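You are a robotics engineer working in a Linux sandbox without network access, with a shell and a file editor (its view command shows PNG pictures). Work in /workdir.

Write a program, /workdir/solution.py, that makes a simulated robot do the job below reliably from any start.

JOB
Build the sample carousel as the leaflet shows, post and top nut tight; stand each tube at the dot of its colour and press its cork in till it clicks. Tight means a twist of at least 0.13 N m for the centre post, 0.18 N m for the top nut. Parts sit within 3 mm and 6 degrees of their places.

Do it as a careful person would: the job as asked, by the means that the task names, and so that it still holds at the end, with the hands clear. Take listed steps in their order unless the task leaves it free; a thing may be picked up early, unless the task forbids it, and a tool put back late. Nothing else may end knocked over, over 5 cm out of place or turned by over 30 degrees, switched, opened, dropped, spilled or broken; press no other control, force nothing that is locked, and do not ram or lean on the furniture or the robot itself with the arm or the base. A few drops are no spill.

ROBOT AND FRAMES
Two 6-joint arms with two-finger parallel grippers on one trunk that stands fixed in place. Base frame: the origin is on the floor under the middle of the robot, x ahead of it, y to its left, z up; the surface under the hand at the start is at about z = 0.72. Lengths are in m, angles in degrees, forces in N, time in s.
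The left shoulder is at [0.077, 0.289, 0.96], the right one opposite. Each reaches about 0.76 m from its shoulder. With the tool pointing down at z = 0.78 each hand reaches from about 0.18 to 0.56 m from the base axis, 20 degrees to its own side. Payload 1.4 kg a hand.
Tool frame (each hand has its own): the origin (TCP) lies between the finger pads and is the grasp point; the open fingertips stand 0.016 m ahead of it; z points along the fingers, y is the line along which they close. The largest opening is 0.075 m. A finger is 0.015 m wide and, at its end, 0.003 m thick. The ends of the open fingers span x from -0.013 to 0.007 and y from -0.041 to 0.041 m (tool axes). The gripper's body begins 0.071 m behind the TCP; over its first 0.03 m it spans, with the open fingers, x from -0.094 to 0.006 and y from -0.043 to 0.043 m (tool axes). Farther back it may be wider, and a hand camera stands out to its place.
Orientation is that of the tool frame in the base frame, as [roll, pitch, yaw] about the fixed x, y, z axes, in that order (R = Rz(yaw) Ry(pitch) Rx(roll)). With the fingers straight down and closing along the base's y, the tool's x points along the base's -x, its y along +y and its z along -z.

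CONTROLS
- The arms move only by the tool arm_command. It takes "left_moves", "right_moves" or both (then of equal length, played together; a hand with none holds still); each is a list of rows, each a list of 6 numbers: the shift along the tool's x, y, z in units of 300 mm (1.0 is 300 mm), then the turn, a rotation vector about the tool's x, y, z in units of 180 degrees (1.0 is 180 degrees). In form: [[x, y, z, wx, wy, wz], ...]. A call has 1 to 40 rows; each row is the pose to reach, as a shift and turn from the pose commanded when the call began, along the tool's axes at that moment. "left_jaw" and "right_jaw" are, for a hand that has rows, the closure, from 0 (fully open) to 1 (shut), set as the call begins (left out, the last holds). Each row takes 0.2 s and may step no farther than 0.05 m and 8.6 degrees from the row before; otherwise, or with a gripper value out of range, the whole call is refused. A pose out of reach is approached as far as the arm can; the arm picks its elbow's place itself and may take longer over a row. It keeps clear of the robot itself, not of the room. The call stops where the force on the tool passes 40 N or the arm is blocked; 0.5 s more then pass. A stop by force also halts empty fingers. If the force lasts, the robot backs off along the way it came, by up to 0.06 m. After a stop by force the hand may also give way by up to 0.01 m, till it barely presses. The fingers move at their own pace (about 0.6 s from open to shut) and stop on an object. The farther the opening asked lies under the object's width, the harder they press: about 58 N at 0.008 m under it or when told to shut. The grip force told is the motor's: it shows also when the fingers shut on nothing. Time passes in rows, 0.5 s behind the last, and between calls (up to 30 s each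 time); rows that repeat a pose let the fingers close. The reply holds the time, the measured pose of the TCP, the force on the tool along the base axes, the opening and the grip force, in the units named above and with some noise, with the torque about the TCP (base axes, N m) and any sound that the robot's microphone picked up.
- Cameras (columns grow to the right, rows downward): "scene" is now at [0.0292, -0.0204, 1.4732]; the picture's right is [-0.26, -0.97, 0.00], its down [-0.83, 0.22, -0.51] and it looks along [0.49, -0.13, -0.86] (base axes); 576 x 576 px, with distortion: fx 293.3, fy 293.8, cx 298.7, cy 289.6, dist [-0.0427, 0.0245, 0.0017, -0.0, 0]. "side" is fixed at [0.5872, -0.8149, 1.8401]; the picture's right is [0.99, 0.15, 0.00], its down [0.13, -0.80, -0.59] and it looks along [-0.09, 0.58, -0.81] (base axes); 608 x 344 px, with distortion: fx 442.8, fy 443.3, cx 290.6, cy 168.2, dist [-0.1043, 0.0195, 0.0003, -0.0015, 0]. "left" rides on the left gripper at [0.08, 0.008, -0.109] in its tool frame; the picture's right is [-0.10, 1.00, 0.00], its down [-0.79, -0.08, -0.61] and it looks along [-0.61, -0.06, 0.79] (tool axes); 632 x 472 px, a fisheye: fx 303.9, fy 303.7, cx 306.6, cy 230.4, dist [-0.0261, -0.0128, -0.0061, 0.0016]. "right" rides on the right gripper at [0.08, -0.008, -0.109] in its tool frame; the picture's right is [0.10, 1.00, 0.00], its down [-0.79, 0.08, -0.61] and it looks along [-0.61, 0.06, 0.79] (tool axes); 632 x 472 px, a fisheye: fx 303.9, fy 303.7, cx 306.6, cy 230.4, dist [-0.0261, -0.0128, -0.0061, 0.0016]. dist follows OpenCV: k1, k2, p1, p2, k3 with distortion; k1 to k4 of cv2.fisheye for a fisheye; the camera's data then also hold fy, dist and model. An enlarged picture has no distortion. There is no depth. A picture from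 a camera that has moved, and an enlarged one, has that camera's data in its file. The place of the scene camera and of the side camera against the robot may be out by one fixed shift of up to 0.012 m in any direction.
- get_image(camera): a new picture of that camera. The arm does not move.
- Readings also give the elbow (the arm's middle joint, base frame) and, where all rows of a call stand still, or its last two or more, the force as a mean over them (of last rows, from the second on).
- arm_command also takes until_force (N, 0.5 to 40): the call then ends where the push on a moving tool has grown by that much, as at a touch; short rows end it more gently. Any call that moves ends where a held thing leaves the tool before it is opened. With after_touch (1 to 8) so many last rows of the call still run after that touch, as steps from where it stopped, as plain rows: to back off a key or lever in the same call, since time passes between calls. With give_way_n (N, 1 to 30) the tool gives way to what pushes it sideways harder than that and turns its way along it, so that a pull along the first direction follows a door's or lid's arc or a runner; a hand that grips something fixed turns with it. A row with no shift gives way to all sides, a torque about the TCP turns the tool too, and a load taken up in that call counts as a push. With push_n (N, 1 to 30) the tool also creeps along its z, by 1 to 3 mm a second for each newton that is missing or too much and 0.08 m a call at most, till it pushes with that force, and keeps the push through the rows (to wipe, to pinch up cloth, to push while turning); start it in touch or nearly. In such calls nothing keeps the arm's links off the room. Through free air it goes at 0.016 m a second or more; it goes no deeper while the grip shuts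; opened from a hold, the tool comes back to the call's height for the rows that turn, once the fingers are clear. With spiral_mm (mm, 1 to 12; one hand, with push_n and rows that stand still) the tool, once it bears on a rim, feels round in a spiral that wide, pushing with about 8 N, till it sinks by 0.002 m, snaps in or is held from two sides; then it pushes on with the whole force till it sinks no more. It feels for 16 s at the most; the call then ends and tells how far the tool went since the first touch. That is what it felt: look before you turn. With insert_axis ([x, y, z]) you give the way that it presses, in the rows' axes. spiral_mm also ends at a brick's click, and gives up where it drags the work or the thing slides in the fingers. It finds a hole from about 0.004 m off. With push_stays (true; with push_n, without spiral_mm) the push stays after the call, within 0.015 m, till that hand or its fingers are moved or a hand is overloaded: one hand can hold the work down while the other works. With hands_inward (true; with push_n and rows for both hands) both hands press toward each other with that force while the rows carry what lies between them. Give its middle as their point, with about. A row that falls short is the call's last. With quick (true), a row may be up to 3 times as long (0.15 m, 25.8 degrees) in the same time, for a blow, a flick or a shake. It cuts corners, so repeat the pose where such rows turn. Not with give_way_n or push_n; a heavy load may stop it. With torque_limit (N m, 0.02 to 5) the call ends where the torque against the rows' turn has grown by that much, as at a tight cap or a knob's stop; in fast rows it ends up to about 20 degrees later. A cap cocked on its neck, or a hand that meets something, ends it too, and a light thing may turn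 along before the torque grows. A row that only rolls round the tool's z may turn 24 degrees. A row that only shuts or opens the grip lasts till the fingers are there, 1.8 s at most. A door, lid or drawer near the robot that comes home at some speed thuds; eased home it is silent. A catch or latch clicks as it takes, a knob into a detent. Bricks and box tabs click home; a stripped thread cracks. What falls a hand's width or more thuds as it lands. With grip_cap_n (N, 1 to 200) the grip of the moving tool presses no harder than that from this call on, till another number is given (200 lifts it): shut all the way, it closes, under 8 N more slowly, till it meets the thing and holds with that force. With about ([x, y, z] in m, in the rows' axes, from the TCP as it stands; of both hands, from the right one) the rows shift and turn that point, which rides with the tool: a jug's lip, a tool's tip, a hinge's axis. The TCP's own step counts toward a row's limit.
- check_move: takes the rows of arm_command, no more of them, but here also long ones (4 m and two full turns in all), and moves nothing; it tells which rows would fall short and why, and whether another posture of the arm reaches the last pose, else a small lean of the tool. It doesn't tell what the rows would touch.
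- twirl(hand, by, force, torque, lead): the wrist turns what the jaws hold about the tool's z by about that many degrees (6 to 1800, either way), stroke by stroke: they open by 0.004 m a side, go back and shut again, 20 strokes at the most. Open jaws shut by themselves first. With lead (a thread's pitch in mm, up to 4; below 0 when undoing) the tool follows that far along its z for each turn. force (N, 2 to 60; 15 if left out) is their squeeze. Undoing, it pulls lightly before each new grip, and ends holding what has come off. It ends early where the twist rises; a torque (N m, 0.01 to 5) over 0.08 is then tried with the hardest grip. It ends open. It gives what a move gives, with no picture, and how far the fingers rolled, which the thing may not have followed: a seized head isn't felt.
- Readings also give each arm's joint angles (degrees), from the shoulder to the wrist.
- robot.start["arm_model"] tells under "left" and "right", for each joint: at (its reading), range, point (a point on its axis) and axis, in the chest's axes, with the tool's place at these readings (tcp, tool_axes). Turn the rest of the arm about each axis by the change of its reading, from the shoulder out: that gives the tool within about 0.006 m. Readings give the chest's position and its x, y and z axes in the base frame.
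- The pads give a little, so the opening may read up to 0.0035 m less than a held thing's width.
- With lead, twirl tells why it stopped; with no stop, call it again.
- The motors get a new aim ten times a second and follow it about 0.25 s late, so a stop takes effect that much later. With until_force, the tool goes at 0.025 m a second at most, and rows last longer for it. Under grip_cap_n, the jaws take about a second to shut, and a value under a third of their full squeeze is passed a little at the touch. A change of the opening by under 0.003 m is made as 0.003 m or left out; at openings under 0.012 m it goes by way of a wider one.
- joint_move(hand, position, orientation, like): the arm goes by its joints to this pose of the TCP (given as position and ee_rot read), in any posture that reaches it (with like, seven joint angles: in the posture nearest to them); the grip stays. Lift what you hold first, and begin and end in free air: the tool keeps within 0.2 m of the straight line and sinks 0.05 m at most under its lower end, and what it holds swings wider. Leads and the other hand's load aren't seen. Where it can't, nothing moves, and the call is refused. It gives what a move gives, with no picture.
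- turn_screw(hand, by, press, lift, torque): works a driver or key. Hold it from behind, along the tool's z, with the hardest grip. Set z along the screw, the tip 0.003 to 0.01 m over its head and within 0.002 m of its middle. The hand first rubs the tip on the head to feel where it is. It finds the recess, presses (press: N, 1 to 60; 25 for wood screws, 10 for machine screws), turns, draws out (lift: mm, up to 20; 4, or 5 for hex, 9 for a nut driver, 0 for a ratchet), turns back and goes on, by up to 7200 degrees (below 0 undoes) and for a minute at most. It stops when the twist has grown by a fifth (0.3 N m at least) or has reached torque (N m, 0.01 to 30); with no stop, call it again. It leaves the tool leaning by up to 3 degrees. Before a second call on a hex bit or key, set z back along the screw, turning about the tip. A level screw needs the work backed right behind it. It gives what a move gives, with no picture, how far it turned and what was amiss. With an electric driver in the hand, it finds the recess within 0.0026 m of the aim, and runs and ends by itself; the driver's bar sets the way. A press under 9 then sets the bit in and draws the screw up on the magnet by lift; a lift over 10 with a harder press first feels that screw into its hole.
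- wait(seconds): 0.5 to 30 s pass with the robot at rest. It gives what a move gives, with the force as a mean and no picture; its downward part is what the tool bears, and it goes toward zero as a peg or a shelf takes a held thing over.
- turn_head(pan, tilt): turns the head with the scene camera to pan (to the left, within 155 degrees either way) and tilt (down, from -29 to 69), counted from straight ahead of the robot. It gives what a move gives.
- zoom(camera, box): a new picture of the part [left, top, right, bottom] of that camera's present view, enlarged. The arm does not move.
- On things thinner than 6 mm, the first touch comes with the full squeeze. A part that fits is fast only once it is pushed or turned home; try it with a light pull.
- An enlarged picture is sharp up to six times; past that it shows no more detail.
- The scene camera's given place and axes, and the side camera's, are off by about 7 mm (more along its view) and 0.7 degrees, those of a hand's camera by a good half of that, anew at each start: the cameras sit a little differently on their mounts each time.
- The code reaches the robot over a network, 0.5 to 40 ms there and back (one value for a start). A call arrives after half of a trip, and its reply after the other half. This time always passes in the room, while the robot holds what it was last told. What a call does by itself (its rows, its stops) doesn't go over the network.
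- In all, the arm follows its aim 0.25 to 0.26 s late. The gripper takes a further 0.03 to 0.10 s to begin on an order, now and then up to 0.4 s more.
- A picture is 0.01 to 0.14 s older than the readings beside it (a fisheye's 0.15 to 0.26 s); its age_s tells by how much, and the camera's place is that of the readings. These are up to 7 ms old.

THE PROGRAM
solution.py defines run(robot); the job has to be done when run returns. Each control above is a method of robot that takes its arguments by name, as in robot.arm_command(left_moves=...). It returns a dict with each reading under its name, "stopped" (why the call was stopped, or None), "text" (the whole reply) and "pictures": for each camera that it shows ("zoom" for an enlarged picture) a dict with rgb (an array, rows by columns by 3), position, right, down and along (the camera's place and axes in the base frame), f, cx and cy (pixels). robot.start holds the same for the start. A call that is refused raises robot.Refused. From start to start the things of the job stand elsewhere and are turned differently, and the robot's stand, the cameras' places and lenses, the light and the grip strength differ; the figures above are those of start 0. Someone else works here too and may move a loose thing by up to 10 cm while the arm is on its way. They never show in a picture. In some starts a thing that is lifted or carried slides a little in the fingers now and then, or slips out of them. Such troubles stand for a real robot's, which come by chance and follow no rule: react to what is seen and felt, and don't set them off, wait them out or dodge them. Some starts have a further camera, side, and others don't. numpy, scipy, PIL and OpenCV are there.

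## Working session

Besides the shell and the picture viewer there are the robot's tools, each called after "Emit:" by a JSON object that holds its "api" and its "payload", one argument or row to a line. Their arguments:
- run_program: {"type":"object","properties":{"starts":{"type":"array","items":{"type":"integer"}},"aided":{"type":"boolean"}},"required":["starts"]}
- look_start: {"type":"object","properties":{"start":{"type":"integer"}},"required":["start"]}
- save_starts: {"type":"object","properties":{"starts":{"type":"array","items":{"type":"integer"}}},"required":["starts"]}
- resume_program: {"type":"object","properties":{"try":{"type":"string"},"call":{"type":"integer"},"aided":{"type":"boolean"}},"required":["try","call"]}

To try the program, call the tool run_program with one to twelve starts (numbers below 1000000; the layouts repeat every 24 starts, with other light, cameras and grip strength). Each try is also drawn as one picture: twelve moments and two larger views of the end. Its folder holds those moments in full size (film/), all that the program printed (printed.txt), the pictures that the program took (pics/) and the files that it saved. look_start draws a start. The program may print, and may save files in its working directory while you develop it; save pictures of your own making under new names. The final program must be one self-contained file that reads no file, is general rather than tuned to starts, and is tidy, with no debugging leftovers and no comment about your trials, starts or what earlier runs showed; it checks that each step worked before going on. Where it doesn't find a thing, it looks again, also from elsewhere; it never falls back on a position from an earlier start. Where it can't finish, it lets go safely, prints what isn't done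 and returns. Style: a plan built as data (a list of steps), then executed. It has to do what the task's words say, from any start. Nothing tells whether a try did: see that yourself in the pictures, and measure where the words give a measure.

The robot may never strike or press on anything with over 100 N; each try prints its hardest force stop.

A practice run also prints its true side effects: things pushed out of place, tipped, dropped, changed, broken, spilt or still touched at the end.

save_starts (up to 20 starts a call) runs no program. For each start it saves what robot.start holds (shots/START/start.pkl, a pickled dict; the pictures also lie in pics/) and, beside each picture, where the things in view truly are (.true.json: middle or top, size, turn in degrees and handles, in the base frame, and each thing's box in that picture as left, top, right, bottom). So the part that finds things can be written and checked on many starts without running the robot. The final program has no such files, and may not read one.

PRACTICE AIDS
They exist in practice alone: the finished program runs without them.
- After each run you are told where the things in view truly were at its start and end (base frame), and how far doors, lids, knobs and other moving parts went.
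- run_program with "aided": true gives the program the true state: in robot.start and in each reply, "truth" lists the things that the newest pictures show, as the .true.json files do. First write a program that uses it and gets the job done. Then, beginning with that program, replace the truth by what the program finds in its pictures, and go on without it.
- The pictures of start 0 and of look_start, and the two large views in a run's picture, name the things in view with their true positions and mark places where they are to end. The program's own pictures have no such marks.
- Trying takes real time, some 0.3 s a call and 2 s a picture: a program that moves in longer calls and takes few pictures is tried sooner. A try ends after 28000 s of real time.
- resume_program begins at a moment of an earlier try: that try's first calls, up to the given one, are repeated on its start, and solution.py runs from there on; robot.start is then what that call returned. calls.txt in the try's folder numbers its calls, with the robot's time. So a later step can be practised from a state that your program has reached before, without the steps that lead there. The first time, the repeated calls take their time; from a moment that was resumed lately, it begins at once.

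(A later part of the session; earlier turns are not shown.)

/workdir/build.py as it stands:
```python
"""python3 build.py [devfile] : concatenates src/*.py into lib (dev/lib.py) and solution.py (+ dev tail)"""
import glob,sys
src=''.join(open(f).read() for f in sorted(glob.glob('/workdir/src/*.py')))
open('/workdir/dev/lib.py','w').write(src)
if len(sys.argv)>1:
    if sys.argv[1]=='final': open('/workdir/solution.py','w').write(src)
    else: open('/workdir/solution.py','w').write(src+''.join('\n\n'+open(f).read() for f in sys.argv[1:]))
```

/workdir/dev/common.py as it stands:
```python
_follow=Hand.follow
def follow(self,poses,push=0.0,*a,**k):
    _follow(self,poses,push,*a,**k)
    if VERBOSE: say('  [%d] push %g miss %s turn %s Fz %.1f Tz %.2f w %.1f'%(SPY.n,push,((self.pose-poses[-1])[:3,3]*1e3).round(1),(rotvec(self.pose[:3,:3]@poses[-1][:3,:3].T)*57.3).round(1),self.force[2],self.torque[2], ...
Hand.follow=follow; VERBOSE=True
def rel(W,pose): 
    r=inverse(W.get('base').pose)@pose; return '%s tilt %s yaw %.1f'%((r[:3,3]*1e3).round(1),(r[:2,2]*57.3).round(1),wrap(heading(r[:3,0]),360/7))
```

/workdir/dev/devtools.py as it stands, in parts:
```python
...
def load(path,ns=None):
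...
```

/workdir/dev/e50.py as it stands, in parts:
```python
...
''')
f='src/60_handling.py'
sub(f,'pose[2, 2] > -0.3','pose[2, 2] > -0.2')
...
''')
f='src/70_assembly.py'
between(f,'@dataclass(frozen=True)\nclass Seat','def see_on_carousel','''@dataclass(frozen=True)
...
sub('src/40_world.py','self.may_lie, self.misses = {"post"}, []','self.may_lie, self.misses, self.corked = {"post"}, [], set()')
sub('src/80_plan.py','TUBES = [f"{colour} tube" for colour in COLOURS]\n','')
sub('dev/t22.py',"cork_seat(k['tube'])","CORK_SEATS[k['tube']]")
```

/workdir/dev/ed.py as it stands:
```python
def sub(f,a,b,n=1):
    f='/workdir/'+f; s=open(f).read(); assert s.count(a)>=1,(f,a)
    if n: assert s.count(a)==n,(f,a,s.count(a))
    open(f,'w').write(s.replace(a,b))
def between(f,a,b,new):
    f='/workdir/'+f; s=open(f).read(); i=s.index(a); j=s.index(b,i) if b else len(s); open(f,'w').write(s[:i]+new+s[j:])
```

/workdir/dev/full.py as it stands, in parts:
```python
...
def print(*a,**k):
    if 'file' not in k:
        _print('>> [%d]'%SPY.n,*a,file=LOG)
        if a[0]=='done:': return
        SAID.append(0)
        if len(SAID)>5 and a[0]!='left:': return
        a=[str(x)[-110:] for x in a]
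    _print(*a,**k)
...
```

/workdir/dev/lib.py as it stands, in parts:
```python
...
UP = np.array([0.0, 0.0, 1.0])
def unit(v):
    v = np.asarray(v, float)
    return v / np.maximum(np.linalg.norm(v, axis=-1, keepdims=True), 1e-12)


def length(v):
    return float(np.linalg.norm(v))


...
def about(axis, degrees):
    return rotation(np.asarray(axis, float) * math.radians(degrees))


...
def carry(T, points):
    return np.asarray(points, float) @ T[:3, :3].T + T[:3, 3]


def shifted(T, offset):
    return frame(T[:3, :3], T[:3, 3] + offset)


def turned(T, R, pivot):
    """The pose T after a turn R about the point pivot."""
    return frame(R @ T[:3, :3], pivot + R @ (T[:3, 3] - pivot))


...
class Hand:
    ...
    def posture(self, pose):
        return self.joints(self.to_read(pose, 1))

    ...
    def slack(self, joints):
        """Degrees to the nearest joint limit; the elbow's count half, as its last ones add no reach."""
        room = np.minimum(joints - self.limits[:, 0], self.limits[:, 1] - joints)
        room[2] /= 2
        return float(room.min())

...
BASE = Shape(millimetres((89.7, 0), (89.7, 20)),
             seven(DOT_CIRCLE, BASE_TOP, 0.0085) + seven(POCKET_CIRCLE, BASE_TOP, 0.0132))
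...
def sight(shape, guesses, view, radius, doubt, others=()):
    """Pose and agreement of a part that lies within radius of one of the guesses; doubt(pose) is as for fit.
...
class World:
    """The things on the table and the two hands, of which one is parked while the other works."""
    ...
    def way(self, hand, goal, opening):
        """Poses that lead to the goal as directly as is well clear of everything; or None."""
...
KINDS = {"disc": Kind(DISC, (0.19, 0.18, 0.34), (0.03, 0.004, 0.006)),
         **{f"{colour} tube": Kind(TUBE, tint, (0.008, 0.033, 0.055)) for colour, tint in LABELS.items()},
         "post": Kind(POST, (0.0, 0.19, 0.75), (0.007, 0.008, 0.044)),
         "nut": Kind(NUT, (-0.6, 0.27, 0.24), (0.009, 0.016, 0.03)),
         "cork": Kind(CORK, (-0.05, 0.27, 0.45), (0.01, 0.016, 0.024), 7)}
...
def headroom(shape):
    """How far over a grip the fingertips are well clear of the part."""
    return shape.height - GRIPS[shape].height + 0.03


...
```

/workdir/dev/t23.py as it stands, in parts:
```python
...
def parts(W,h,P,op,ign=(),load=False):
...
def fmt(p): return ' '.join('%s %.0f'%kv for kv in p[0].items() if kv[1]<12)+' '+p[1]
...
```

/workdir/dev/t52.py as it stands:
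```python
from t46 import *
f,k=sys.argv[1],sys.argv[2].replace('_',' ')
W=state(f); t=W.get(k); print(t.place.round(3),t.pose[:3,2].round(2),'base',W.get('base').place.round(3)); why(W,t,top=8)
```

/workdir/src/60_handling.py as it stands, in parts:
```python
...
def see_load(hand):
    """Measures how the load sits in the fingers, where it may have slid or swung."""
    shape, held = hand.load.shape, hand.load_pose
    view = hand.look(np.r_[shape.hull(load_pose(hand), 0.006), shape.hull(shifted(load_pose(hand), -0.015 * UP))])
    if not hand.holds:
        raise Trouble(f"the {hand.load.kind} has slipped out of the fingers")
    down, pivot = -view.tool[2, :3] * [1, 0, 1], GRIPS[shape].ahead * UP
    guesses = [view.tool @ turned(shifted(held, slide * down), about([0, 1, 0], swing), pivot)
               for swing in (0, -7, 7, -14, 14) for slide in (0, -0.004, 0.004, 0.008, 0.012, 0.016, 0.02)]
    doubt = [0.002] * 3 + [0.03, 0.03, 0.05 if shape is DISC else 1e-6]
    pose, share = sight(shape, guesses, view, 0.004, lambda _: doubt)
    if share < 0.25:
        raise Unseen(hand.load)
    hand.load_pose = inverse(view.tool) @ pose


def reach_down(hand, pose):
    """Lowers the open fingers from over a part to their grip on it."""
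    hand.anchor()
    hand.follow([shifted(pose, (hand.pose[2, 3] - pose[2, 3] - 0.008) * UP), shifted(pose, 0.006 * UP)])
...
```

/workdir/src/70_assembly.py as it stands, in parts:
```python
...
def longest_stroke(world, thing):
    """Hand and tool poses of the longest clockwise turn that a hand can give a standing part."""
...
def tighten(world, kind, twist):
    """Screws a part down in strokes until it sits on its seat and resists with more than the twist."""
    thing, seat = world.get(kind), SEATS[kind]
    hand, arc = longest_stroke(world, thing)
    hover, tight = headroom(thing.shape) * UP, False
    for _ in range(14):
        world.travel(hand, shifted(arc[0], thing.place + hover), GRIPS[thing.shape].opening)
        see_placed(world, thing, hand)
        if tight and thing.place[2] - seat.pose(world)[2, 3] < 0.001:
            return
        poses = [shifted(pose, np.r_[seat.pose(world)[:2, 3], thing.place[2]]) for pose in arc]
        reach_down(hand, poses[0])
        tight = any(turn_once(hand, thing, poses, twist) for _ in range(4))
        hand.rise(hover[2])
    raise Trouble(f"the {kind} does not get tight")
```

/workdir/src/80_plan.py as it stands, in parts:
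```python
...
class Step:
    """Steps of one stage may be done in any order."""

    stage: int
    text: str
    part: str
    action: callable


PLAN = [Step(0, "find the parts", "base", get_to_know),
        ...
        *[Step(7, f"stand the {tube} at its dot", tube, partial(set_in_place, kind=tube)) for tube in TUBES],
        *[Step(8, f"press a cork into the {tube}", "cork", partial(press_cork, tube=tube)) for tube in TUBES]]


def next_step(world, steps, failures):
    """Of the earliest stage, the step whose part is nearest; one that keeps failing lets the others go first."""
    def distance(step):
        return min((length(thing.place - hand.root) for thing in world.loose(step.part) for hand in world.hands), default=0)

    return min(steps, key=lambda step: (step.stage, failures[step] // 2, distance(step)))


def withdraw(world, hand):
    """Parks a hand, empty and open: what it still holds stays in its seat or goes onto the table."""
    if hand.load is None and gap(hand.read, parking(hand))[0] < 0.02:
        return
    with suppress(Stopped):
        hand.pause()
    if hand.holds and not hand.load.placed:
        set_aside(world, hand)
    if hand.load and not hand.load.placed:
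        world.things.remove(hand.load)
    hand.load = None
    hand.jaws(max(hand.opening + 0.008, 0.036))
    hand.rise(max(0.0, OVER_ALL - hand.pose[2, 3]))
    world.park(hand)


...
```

```bash
cd /workdir; python3 - <<'E'
import sys; sys.path.insert(0,'/workdir/dev')
from ed import *
f='src/60_handling.py'
sub(f,'''    pose, share = sight(shape, guesses, view, 0.004, lambda _: doubt)
    if share < 0.25:
''','''    pose, share = sight(shape, guesses, view, 0.004, lambda _: doubt)
    if share < 0.45:
        middle = carry(pose, shape.height / 2 * UP)
        away = unit(middle - view.camera[:3, 3])
        guesses = [shifted(turned(pose, about(view.tool[:3, 1], swing), middle), depth * away)
                   for swing in range(-4, 5, 2) for depth in np.arange(-0.008, 0.009, 0.002)]
        pose, share = sight(shape, [pose] + guesses, view, 0.003, lambda _: doubt)
    if share < 0.25:
''')
f='src/80_plan.py'
sub(f,'''    action: callable
''','''    action: callable
    onto: str = "base"
''')
sub(f,'partial(press_cork, tube=tube)) for','partial(press_cork, tube=tube), tube) for')
between(f,'def next_step(','def withdraw(','''def next_step(world, steps, failures):
    """Of the earliest stage, the step with the nearest part and the farthest place, as the arm has the most room then.

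    One that keeps failing lets the others go first.
    """
    def distance(kind):
        return min((length(thing.place - hand.root) for thing in world.things for hand in world.hands
                    if thing.kind == kind), default=0)

    return min(steps, key=lambda step: (step.stage, failures[step] // 2, distance(step.part), -distance(step.onto)))


''')
E
python3 build.py; cd dev; cat t46.py | head -30; cat t23.py | head -18; cat > t58.py <<'E'
from devtools import *; from lib import *; from t23 import parts,fmt
st=load(sys.argv[1],globals()); hands=[]
for d in st['hands']:
    h=object.__new__(Hand); h.__dict__.update(d); hands.append(h)
W=World(hands); W.__dict__.update(st['world'])
for t in W.things: t.shape=BASE if t.kind=='base' else KINDS[t.kind].shape
h=hands[sys.argv[2]=='right']
for n,p in (('now',h.pose),('goal',h.goal)): print(n,p[:3,3].round(3),h.posture(p).round(),'%.1f'%h.slack(h.posture(p)),fmt(parts(W,h,p,h.opening,(),True)))
print(h.limits.T); print(W.way(h,h.goal,h.opening) is not None)
E
python3 t58.py ../runs/029_start93/st/0518_trouble.pkl right
```

```text
from t23 import *
def state(f):
    st=load(f); hands=[]
    for d in st['hands']:
        h=object.__new__(Hand); h.__dict__.update(d); hands.append(h)
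    W=World(hands); W.__dict__.update(st['world'])
    for t in W.things: t.shape=BASE if t.kind=='base' else KINDS[t.kind].shape
    return W
if __name__=='__main__':
  for f in sys.argv[1:]:
    W=state(f); print(f[-30:],'base',W.get('base').place.round(3),W.boards)
    for h in W.hands:
        if gap(h.read,parking(h))[0]>.03:
            print(' ',h.side,'pose',h.pose[:3,3].round(3),'read',h.read[:3,3],'J',np.delete(h.reply[h.side+'_joint angles'],2),'F',h.reply[h.side+'_force'],h.reply[h.side+'_torque'],'goal',h.goal[:3,3].round(3),h.posture(h.goal).round(1))
            print('   now',fmt(parts(W,h,h.pose,h.opening,(),True)),'\n   goal',fmt(parts(W,h,h.goal,h.opening,(),True)))
            L=h.links(h.posture(h.pose),h.flaws); b=W.get('base').place; A=about(UP,-heading(W.boards[0]))
            print('   rel. base: elbow, wrist, side, motor',[(A@(p-b)+[0,0,.72]).round(3) for p in (L[2][:3,3],L[3][:3,3],L[4][:3,3],carry(L[4],.07*UP))])
from t22 import *
def parts(W,h,P,op,ign=(),load=False):
    j=h.posture(P); B=arm_balls(h.links(j,h.flaws),P,gripper_balls(op))
    if load and h.load: B=np.r_[B,h.load.balls(P@h.load_pose)]
    c,r=B[:,:3],B[:,3]
    leeway = np.interp(c[:, 2] - TABLE, [0.02, 0.08, 0.3, 0.34], [0.025, 0.06, 0.06, 0.09])
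    lim = np.maximum(W.extent + leeway[:, None], np.max([W.directions @ hand.root[:2] for hand in W.hands], axis=0)+.08)-c[:,:2]@W.directions.T-r[:,None]
    i,d=np.unravel_index(lim.argmin(),lim.shape); o=W.parked_balls[W.other(h)]; ap=W.apart(B,ign)
    bo=np.hypot((W.boards[1]-c[:,:2]@W.boards[0]).clip(0),(c[:,2]-BOARDS_TOP).clip(0))-r if W.boards else np.ones(1)
    L=h.links(j); cr=carry(L[-1]@inverse(P),c)
    return dict(slack=h.slack(j)-1,floor=(c[:,2]-TABLE+GRAZE-r).min()*1e3,apart=ap.min()*1e3,fence=lim.min()*1e3,boards=bo.min()*1e3,own=W.own_room(h,np.c_[cr,r],L)*1e3,plate=(np.linalg.norm(cr - cr.clip(*SHOULDER_PLATE), axis=1) - 0.018 - r).min()*1e3,other=((np.linalg.norm(cr[:,None]-o[:,:3],axis=2)-B[:,3:]-o[:,3]).min()-.027)*1e3),'dir %d z %.2f ball %d/%d/%d j %s'%(heading(W.directions[d]),c[i,2],i,ap.argmin(),bo.argmin(),j.round())
def fmt(p): return ' '.join('%s %.0f'%kv for kv in p[0].items() if kv[1]<12)+' '+p[1]
def why(W,t,pose=None,top=6):
    pose=t.pose if pose is None else pose; out=[]
    for h in W.hands:
      for lean in LEANS:
        best=None
        for az in heading(-pose[2])+np.arange(0,360,10):
now [ 0.54  -0.03   0.871] [ 23.  44.  74.  30.  74. -22.] 21.5  dir 2 z 0.97 ball 23/31/23 j [ 23.  44.  74.  30.  74. -22.]
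goal [ 0.545 -0.03   0.879] [ 19.  65.  31.  71.  53. -65.] -0.1 slack -1 dir 2 z 0.98 ball 23/32/23 j [ 19.  65.  31.  71.  53. -65.]
[[-148.  -88.   31.  -88.    2. -118.]
 [ 173.  118.  175.   88.  178.  118.]]
False
```

```bash
cd /workdir; python3 - <<'E'
import sys; sys.path.insert(0,'/workdir/dev')
from ed import *
f='src/70_assembly.py'
sub(f,'''    hand, arc = longest_stroke(world, thing)
    hover, tight = headroom(thing.shape) * UP, False
    for _ in range(14):
''','''    hover, tight = headroom(thing.shape) * UP, False
    for _ in range(14):
        hand, arc = longest_stroke(world, thing)
''')
E
python3 build.py
cd dev; (WHY=1 python3 t22.py $(seq 100 111) > /tmp/a0 2>&1 &  WHY=1 python3 t22.py $(seq 112 123) > /tmp/a1 2>&1; wait); cat /tmp/a0 /tmp/a1 | cut -c1-330; python3 t52.py $(ls ../runs/029_start95/st/*trouble* | head -1) "orange tube" | head
```

```text
100 pos r-110:8~l-40:9>r24:18 [r8 200] dis r0:14 nut r8:18 [r8 200] pur r56:10>r16:13 pin l40:13 yel l48:15>l40:12 blu r56:10>r24:14 gre r56:9>r16:15 red l68:11>r16:15 ora l68:11>r24:12 l40:11 r32:12 r16:14 r40:12 r24:14 r24:14 l32:12 behind -45 24s
101 pos r-40:10>l16:16 [l24 160] dis r24:14 nut l16:15 [l24 140] pin l16:15 yel l32:13 pur l32:13 blu l32:13 gre l40:12 red l60:12>l32:10 ora l72:7>l40:13 l32:13 l32:12 r32:12 l24:14 l24:14 l16:14 l16:13 behind -45 15s
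102 pos r-44:9>r24:18 [r32 140] dis r24:17 nut r24:18 [r40 140] pur r68:10>r40:11 yel l40:13 pin r24:14 ora l40:6 red l72:10>r24:14 gre l32:13 blu l40:12 r40:12 l32:13 r40:12 r24:14 r24:14 r24:14 r24:13 behind 0 12s
103 pos r-44:9>r24:18 [l24 160] dis r16:16 nut r16:15 [l24 140] yel l24:14 pur l40:12 pin l16:15 ora l40:10 red l32:13 blu l24:14 gre l32:13 l32:13 l32:13 l16:14 r16:14 r16:15 r24:14 l24:14 behind 0 10s
104 pos r-92:8~l-52:8>l16:18 [r8 200] dis r-8:16>r0:11 nut l16:17 [r8 200] pin l16:15 pur l32:13 yel l24:14 blu l32:13 gre l32:13 red l40:12 ora l56:12>r32:10 l24:14 l32:13 r40:12 l16:14 r16:14 r16:14 l24:14 behind -45 29s
105 pos r-52:4>r8:18 [r8 200] dis r-16:17>r0:15 nut r0:15 [r8 200] pur r48:10>r16:13 yel r32:13 pin l40:13 blu r40:7 gre l40:12 red r48:10>r16:15 ora l64:11>r16:12 r16:14 r16:12 r16:14 r40:12 r16:14 r16:15 r16:13 behind -45 23s
106 pos r110:8~r60:7>r8:18 [r8 200] dis r8:16 nut r8:18 [r8 200] ora l32:12 pur l32:11 yel r16:15 pin l16:15 red l32:13 gre l32:13 blu l32:13 l24:10 l16:14 l32:13 r16:14 r16:14 r16:14 l24:14 behind 0 42s
107 pos r-68:6~r-52:7>r8:18 [r8 200] dis r8:17 nut r8:18 [r8 200] yel l24:14 pur l32:13 pin l16:15 ora l32:12 gre l24:14 blu l24:14 red l32:13 r32:13 r8:8 l32:13 r16:14 r32:13 r32:13 l40:13 behind 0 37s
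108 pos l-52:7>l24:16 [r8 200] dis r0:7 nut r16:18 [r8 200] pur l40:12 yel l24:14 pin l32:14 blu l40:12 gre l68:10>r16:15 ora l68:10>r32:10 red l68:10>r16:15 l32:13 l40:12 l24:14 r40:12 r16:14 r16:14 l24:14 behind -45 23s
109 room l0:10 pos r-44:9>l0:15 [l8 200] dis l16:16 nut l0:15 [l8 200] pin l16:15 yel l16:15 blu l24:14 gre l24:14 pur l24:14 ora l24:14 red l24:14 l24:14 l-24:12>l40:12 l16:12 l0:8 l16:14 l16:14 l16:13 behind 0 22s
110 pos r32:17 [r32 140] dis r24:17 nut r24:18 [r40 140] pur r52:14>r40:11 yel l40:13 pin l32:13 red l68:10>r24:14 ora l40:6 gre l32:13 blu l40:12 r40:13 l32:13 r40:12 r24:14 r24:14 r16:14 r16:13 behind 0 12s
111 pos r92:9~r60:8>l40:16 [r8 200] dis r8:15 nut r8:18 [r8 200] pur r52:9>r24:13 pin l40:13 ora l72:9>r24:12 blu r40:8 yel l40:13 gre r48:10>r16:15 red l64:7>r16:15 l40:12 r24:12 r16:14 r40:12 r16:14 r16:14 r16:13 behind -45 46s
112 pos r-52:9>r16:18 [r8 200] dis r8:14 nut r16:18 [r8 200] pin l32:13 yel l32:14 pur l40:12 blu l40:12 gre l72:10>r16:15 red l72:10>r16:15 ora l72:10>r32:10 l32:13 l40:12 l24:14 r40:12 r16:14 r16:14 l24:14 behind -45 17s
113 pos r-44:10>r24:18 [r32 140] dis r24:17 nut r24:18 [r40 140] yel l40:13 pin r32:13 pur l40:14>r40:11 red l24:18>r40:12 gre l32:13 ora l40:6 blu l40:12 r40:13 l32:13 r40:12 r24:14 r24:14 r16:14 r24:13 behind 0 11s
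114 pos r-44:9>r16:16 [l24 160] dis r16:16 nut r16:15 [l24 140] pur l40:12 yel l24:14 pin l16:15 ora l32:13 red l32:13 gre l24:14 blu l24:14 l32:13 r32:13 r16:14 l16:14 r16:15 l24:14 r24:14 behind 0 10s
115 pos r24:18 [r32 140] dis r24:17 nut r24:18 [r40 140] yel r24:14 ora l40:6 pin l32:13 pur l64:12>r32:11 red l40:2 gre l32:13 blu l40:12 l40:11 l32:13 r40:12 r24:14 r24:14 r16:14 r16:13 behind 0 9s
116 pos r110:11~l-52:8>l16:18 [l16 160] dis l40:8 nut l16:17 [l24 160] pin l16:15 blu l32:13 yel l32:13 gre l40:13 ora l40:10 red l56:12>r16:15 pur l52:13>r40:10 l32:13 l24:13 r40:12 l16:14 r16:14 l16:14 r24:14 behind -45 31s
117 pos r-92:9~l-40:9>r8:18 [r8 200] dis r0:13 nut r24:18 [r8 200] yel l40:12 pur l60:12>r16:13 pin l40:13 blu r40:10 gre l64:11>l32:14 red l60:13>l40:9 ora l68:11>r24:11 r32:13 r24:12 r16:14 r40:12 r16:14 r16:14 r16:13 behind -45 21s
118 pos r16:16 [r8 200] dis r8:15 nut r8:18 [r8 200] pur r48:10>r16:13 blu r40:2 pin l40:13 yel l40:12 red l68:10>r16:15 gre l64:9>r16:15 ora l72:9>r24:11 r40:12 r24:12 r24:13 r40:12 r16:14 r16:14 r16:13 behind -45 17s
119 pos r84:10~l-52:9>r16:18 [r8 200] dis r8:13 nut r16:15 [r16 170] pin l24:14 yel l24:14 pur l40:12 blu l40:12 gre l40:11 red l72:10>r16:15 ora l72:10>r32:10 l32:13 l40:12 l24:14 r40:12 r16:14 r16:14 l24:14 behind -45 34s
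120 pos l-40:10>r24:18 [r40 140] dis r24:17 nut r24:17 [r40 140] yel l32:13 pur l40:10 pin l24:14 ora l40:8 red l40:6 gre l24:14 blu l32:13 l40:12 r40:12 l32:13 r32:13 l24:14 r16:14 l32:13 behind 0 12s
121 pos r-52:8>r24:18 [r32 140] dis r24:17 nut r32:17 [r40 140] pin r24:14 pur r52:14>r40:11 yel l40:13 ora l40:6 red l72:9>r24:14 gre l32:13 blu l40:12 r40:13 l32:13 r40:12 r24:14 r24:14 r24:14 r24:13 behind 0 21s
122 pos r-52:10>r24:18 [r32 140] dis r24:17 nut r24:18 [r40 140] pur r72:10>r40:11 yel l40:13 pin r32:13 ora l40:6 red l72:10>r24:14 gre l32:13 blu l40:12 r40:12 l32:13 r40:12 r24:14 r24:14 r16:14 r16:13 behind 0 15s
123 pos r-52:5>r8:18 [r8 200] dis r8:16 nut r8:16 [r8 200] pin r24:14 yel l40:12 pur l68:11>r16:13 blu r40:10 gre r52:10>r16:15 red l68:11>r16:15 ora l72:6>r24:11 l40:11 r24:12 r16:14 r40:12 r8:14 r8:14 l32:13 behind -45 25s
[0.783 0.129 0.72 ] [-0.02  0.01  1.  ] base [ 0.482 -0.121  0.72 ]
   left 76 353 slack 7 floor 6 dir 45 z 0.89 ball 26/28/37 j [ 15.  80.  46. -22.  97.   4.]
   left 72 343 slack 4 dir 45 z 0.90 ball 26/28/37 j [ 12.  81.  41. -14.  85.   1.]
   left 68 343 slack -0 dir 45 z 0.90 ball 26/28/37 j [12. 83. 32. -4. 85.  1.]
   left 64 343 slack -10 dir 45 z 0.95 ball 26/28/37 j [12. 86. 13. 16. 85.  0.]
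   left 60 343 slack -10 fence 10 dir 45 z 0.95 ball 26/28/23 j [12. 84. 12. 22. 85. -0.]
   left 56 343 slack -11 fence 6 dir 45 z 0.95 ball 26/28/23 j [13. 83. 11. 27. 86. -1.]
   left 52 343 slack -12 fence 3 dir 45 z 0.95 ball 26/28/23 j [13. 82.  9. 32. 86. -1.]
   left 48 343 slack -13 fence -1 own 1 dir 45 z 0.96 ball 26/31/23 j [13. 81.  8. 37. 86. -1.]
```

```bash
cd /workdir; python3 build.py dev/harness.py dev/common.py dev/full.py; python3 -c "import solution"
```

```text
(no output)
```

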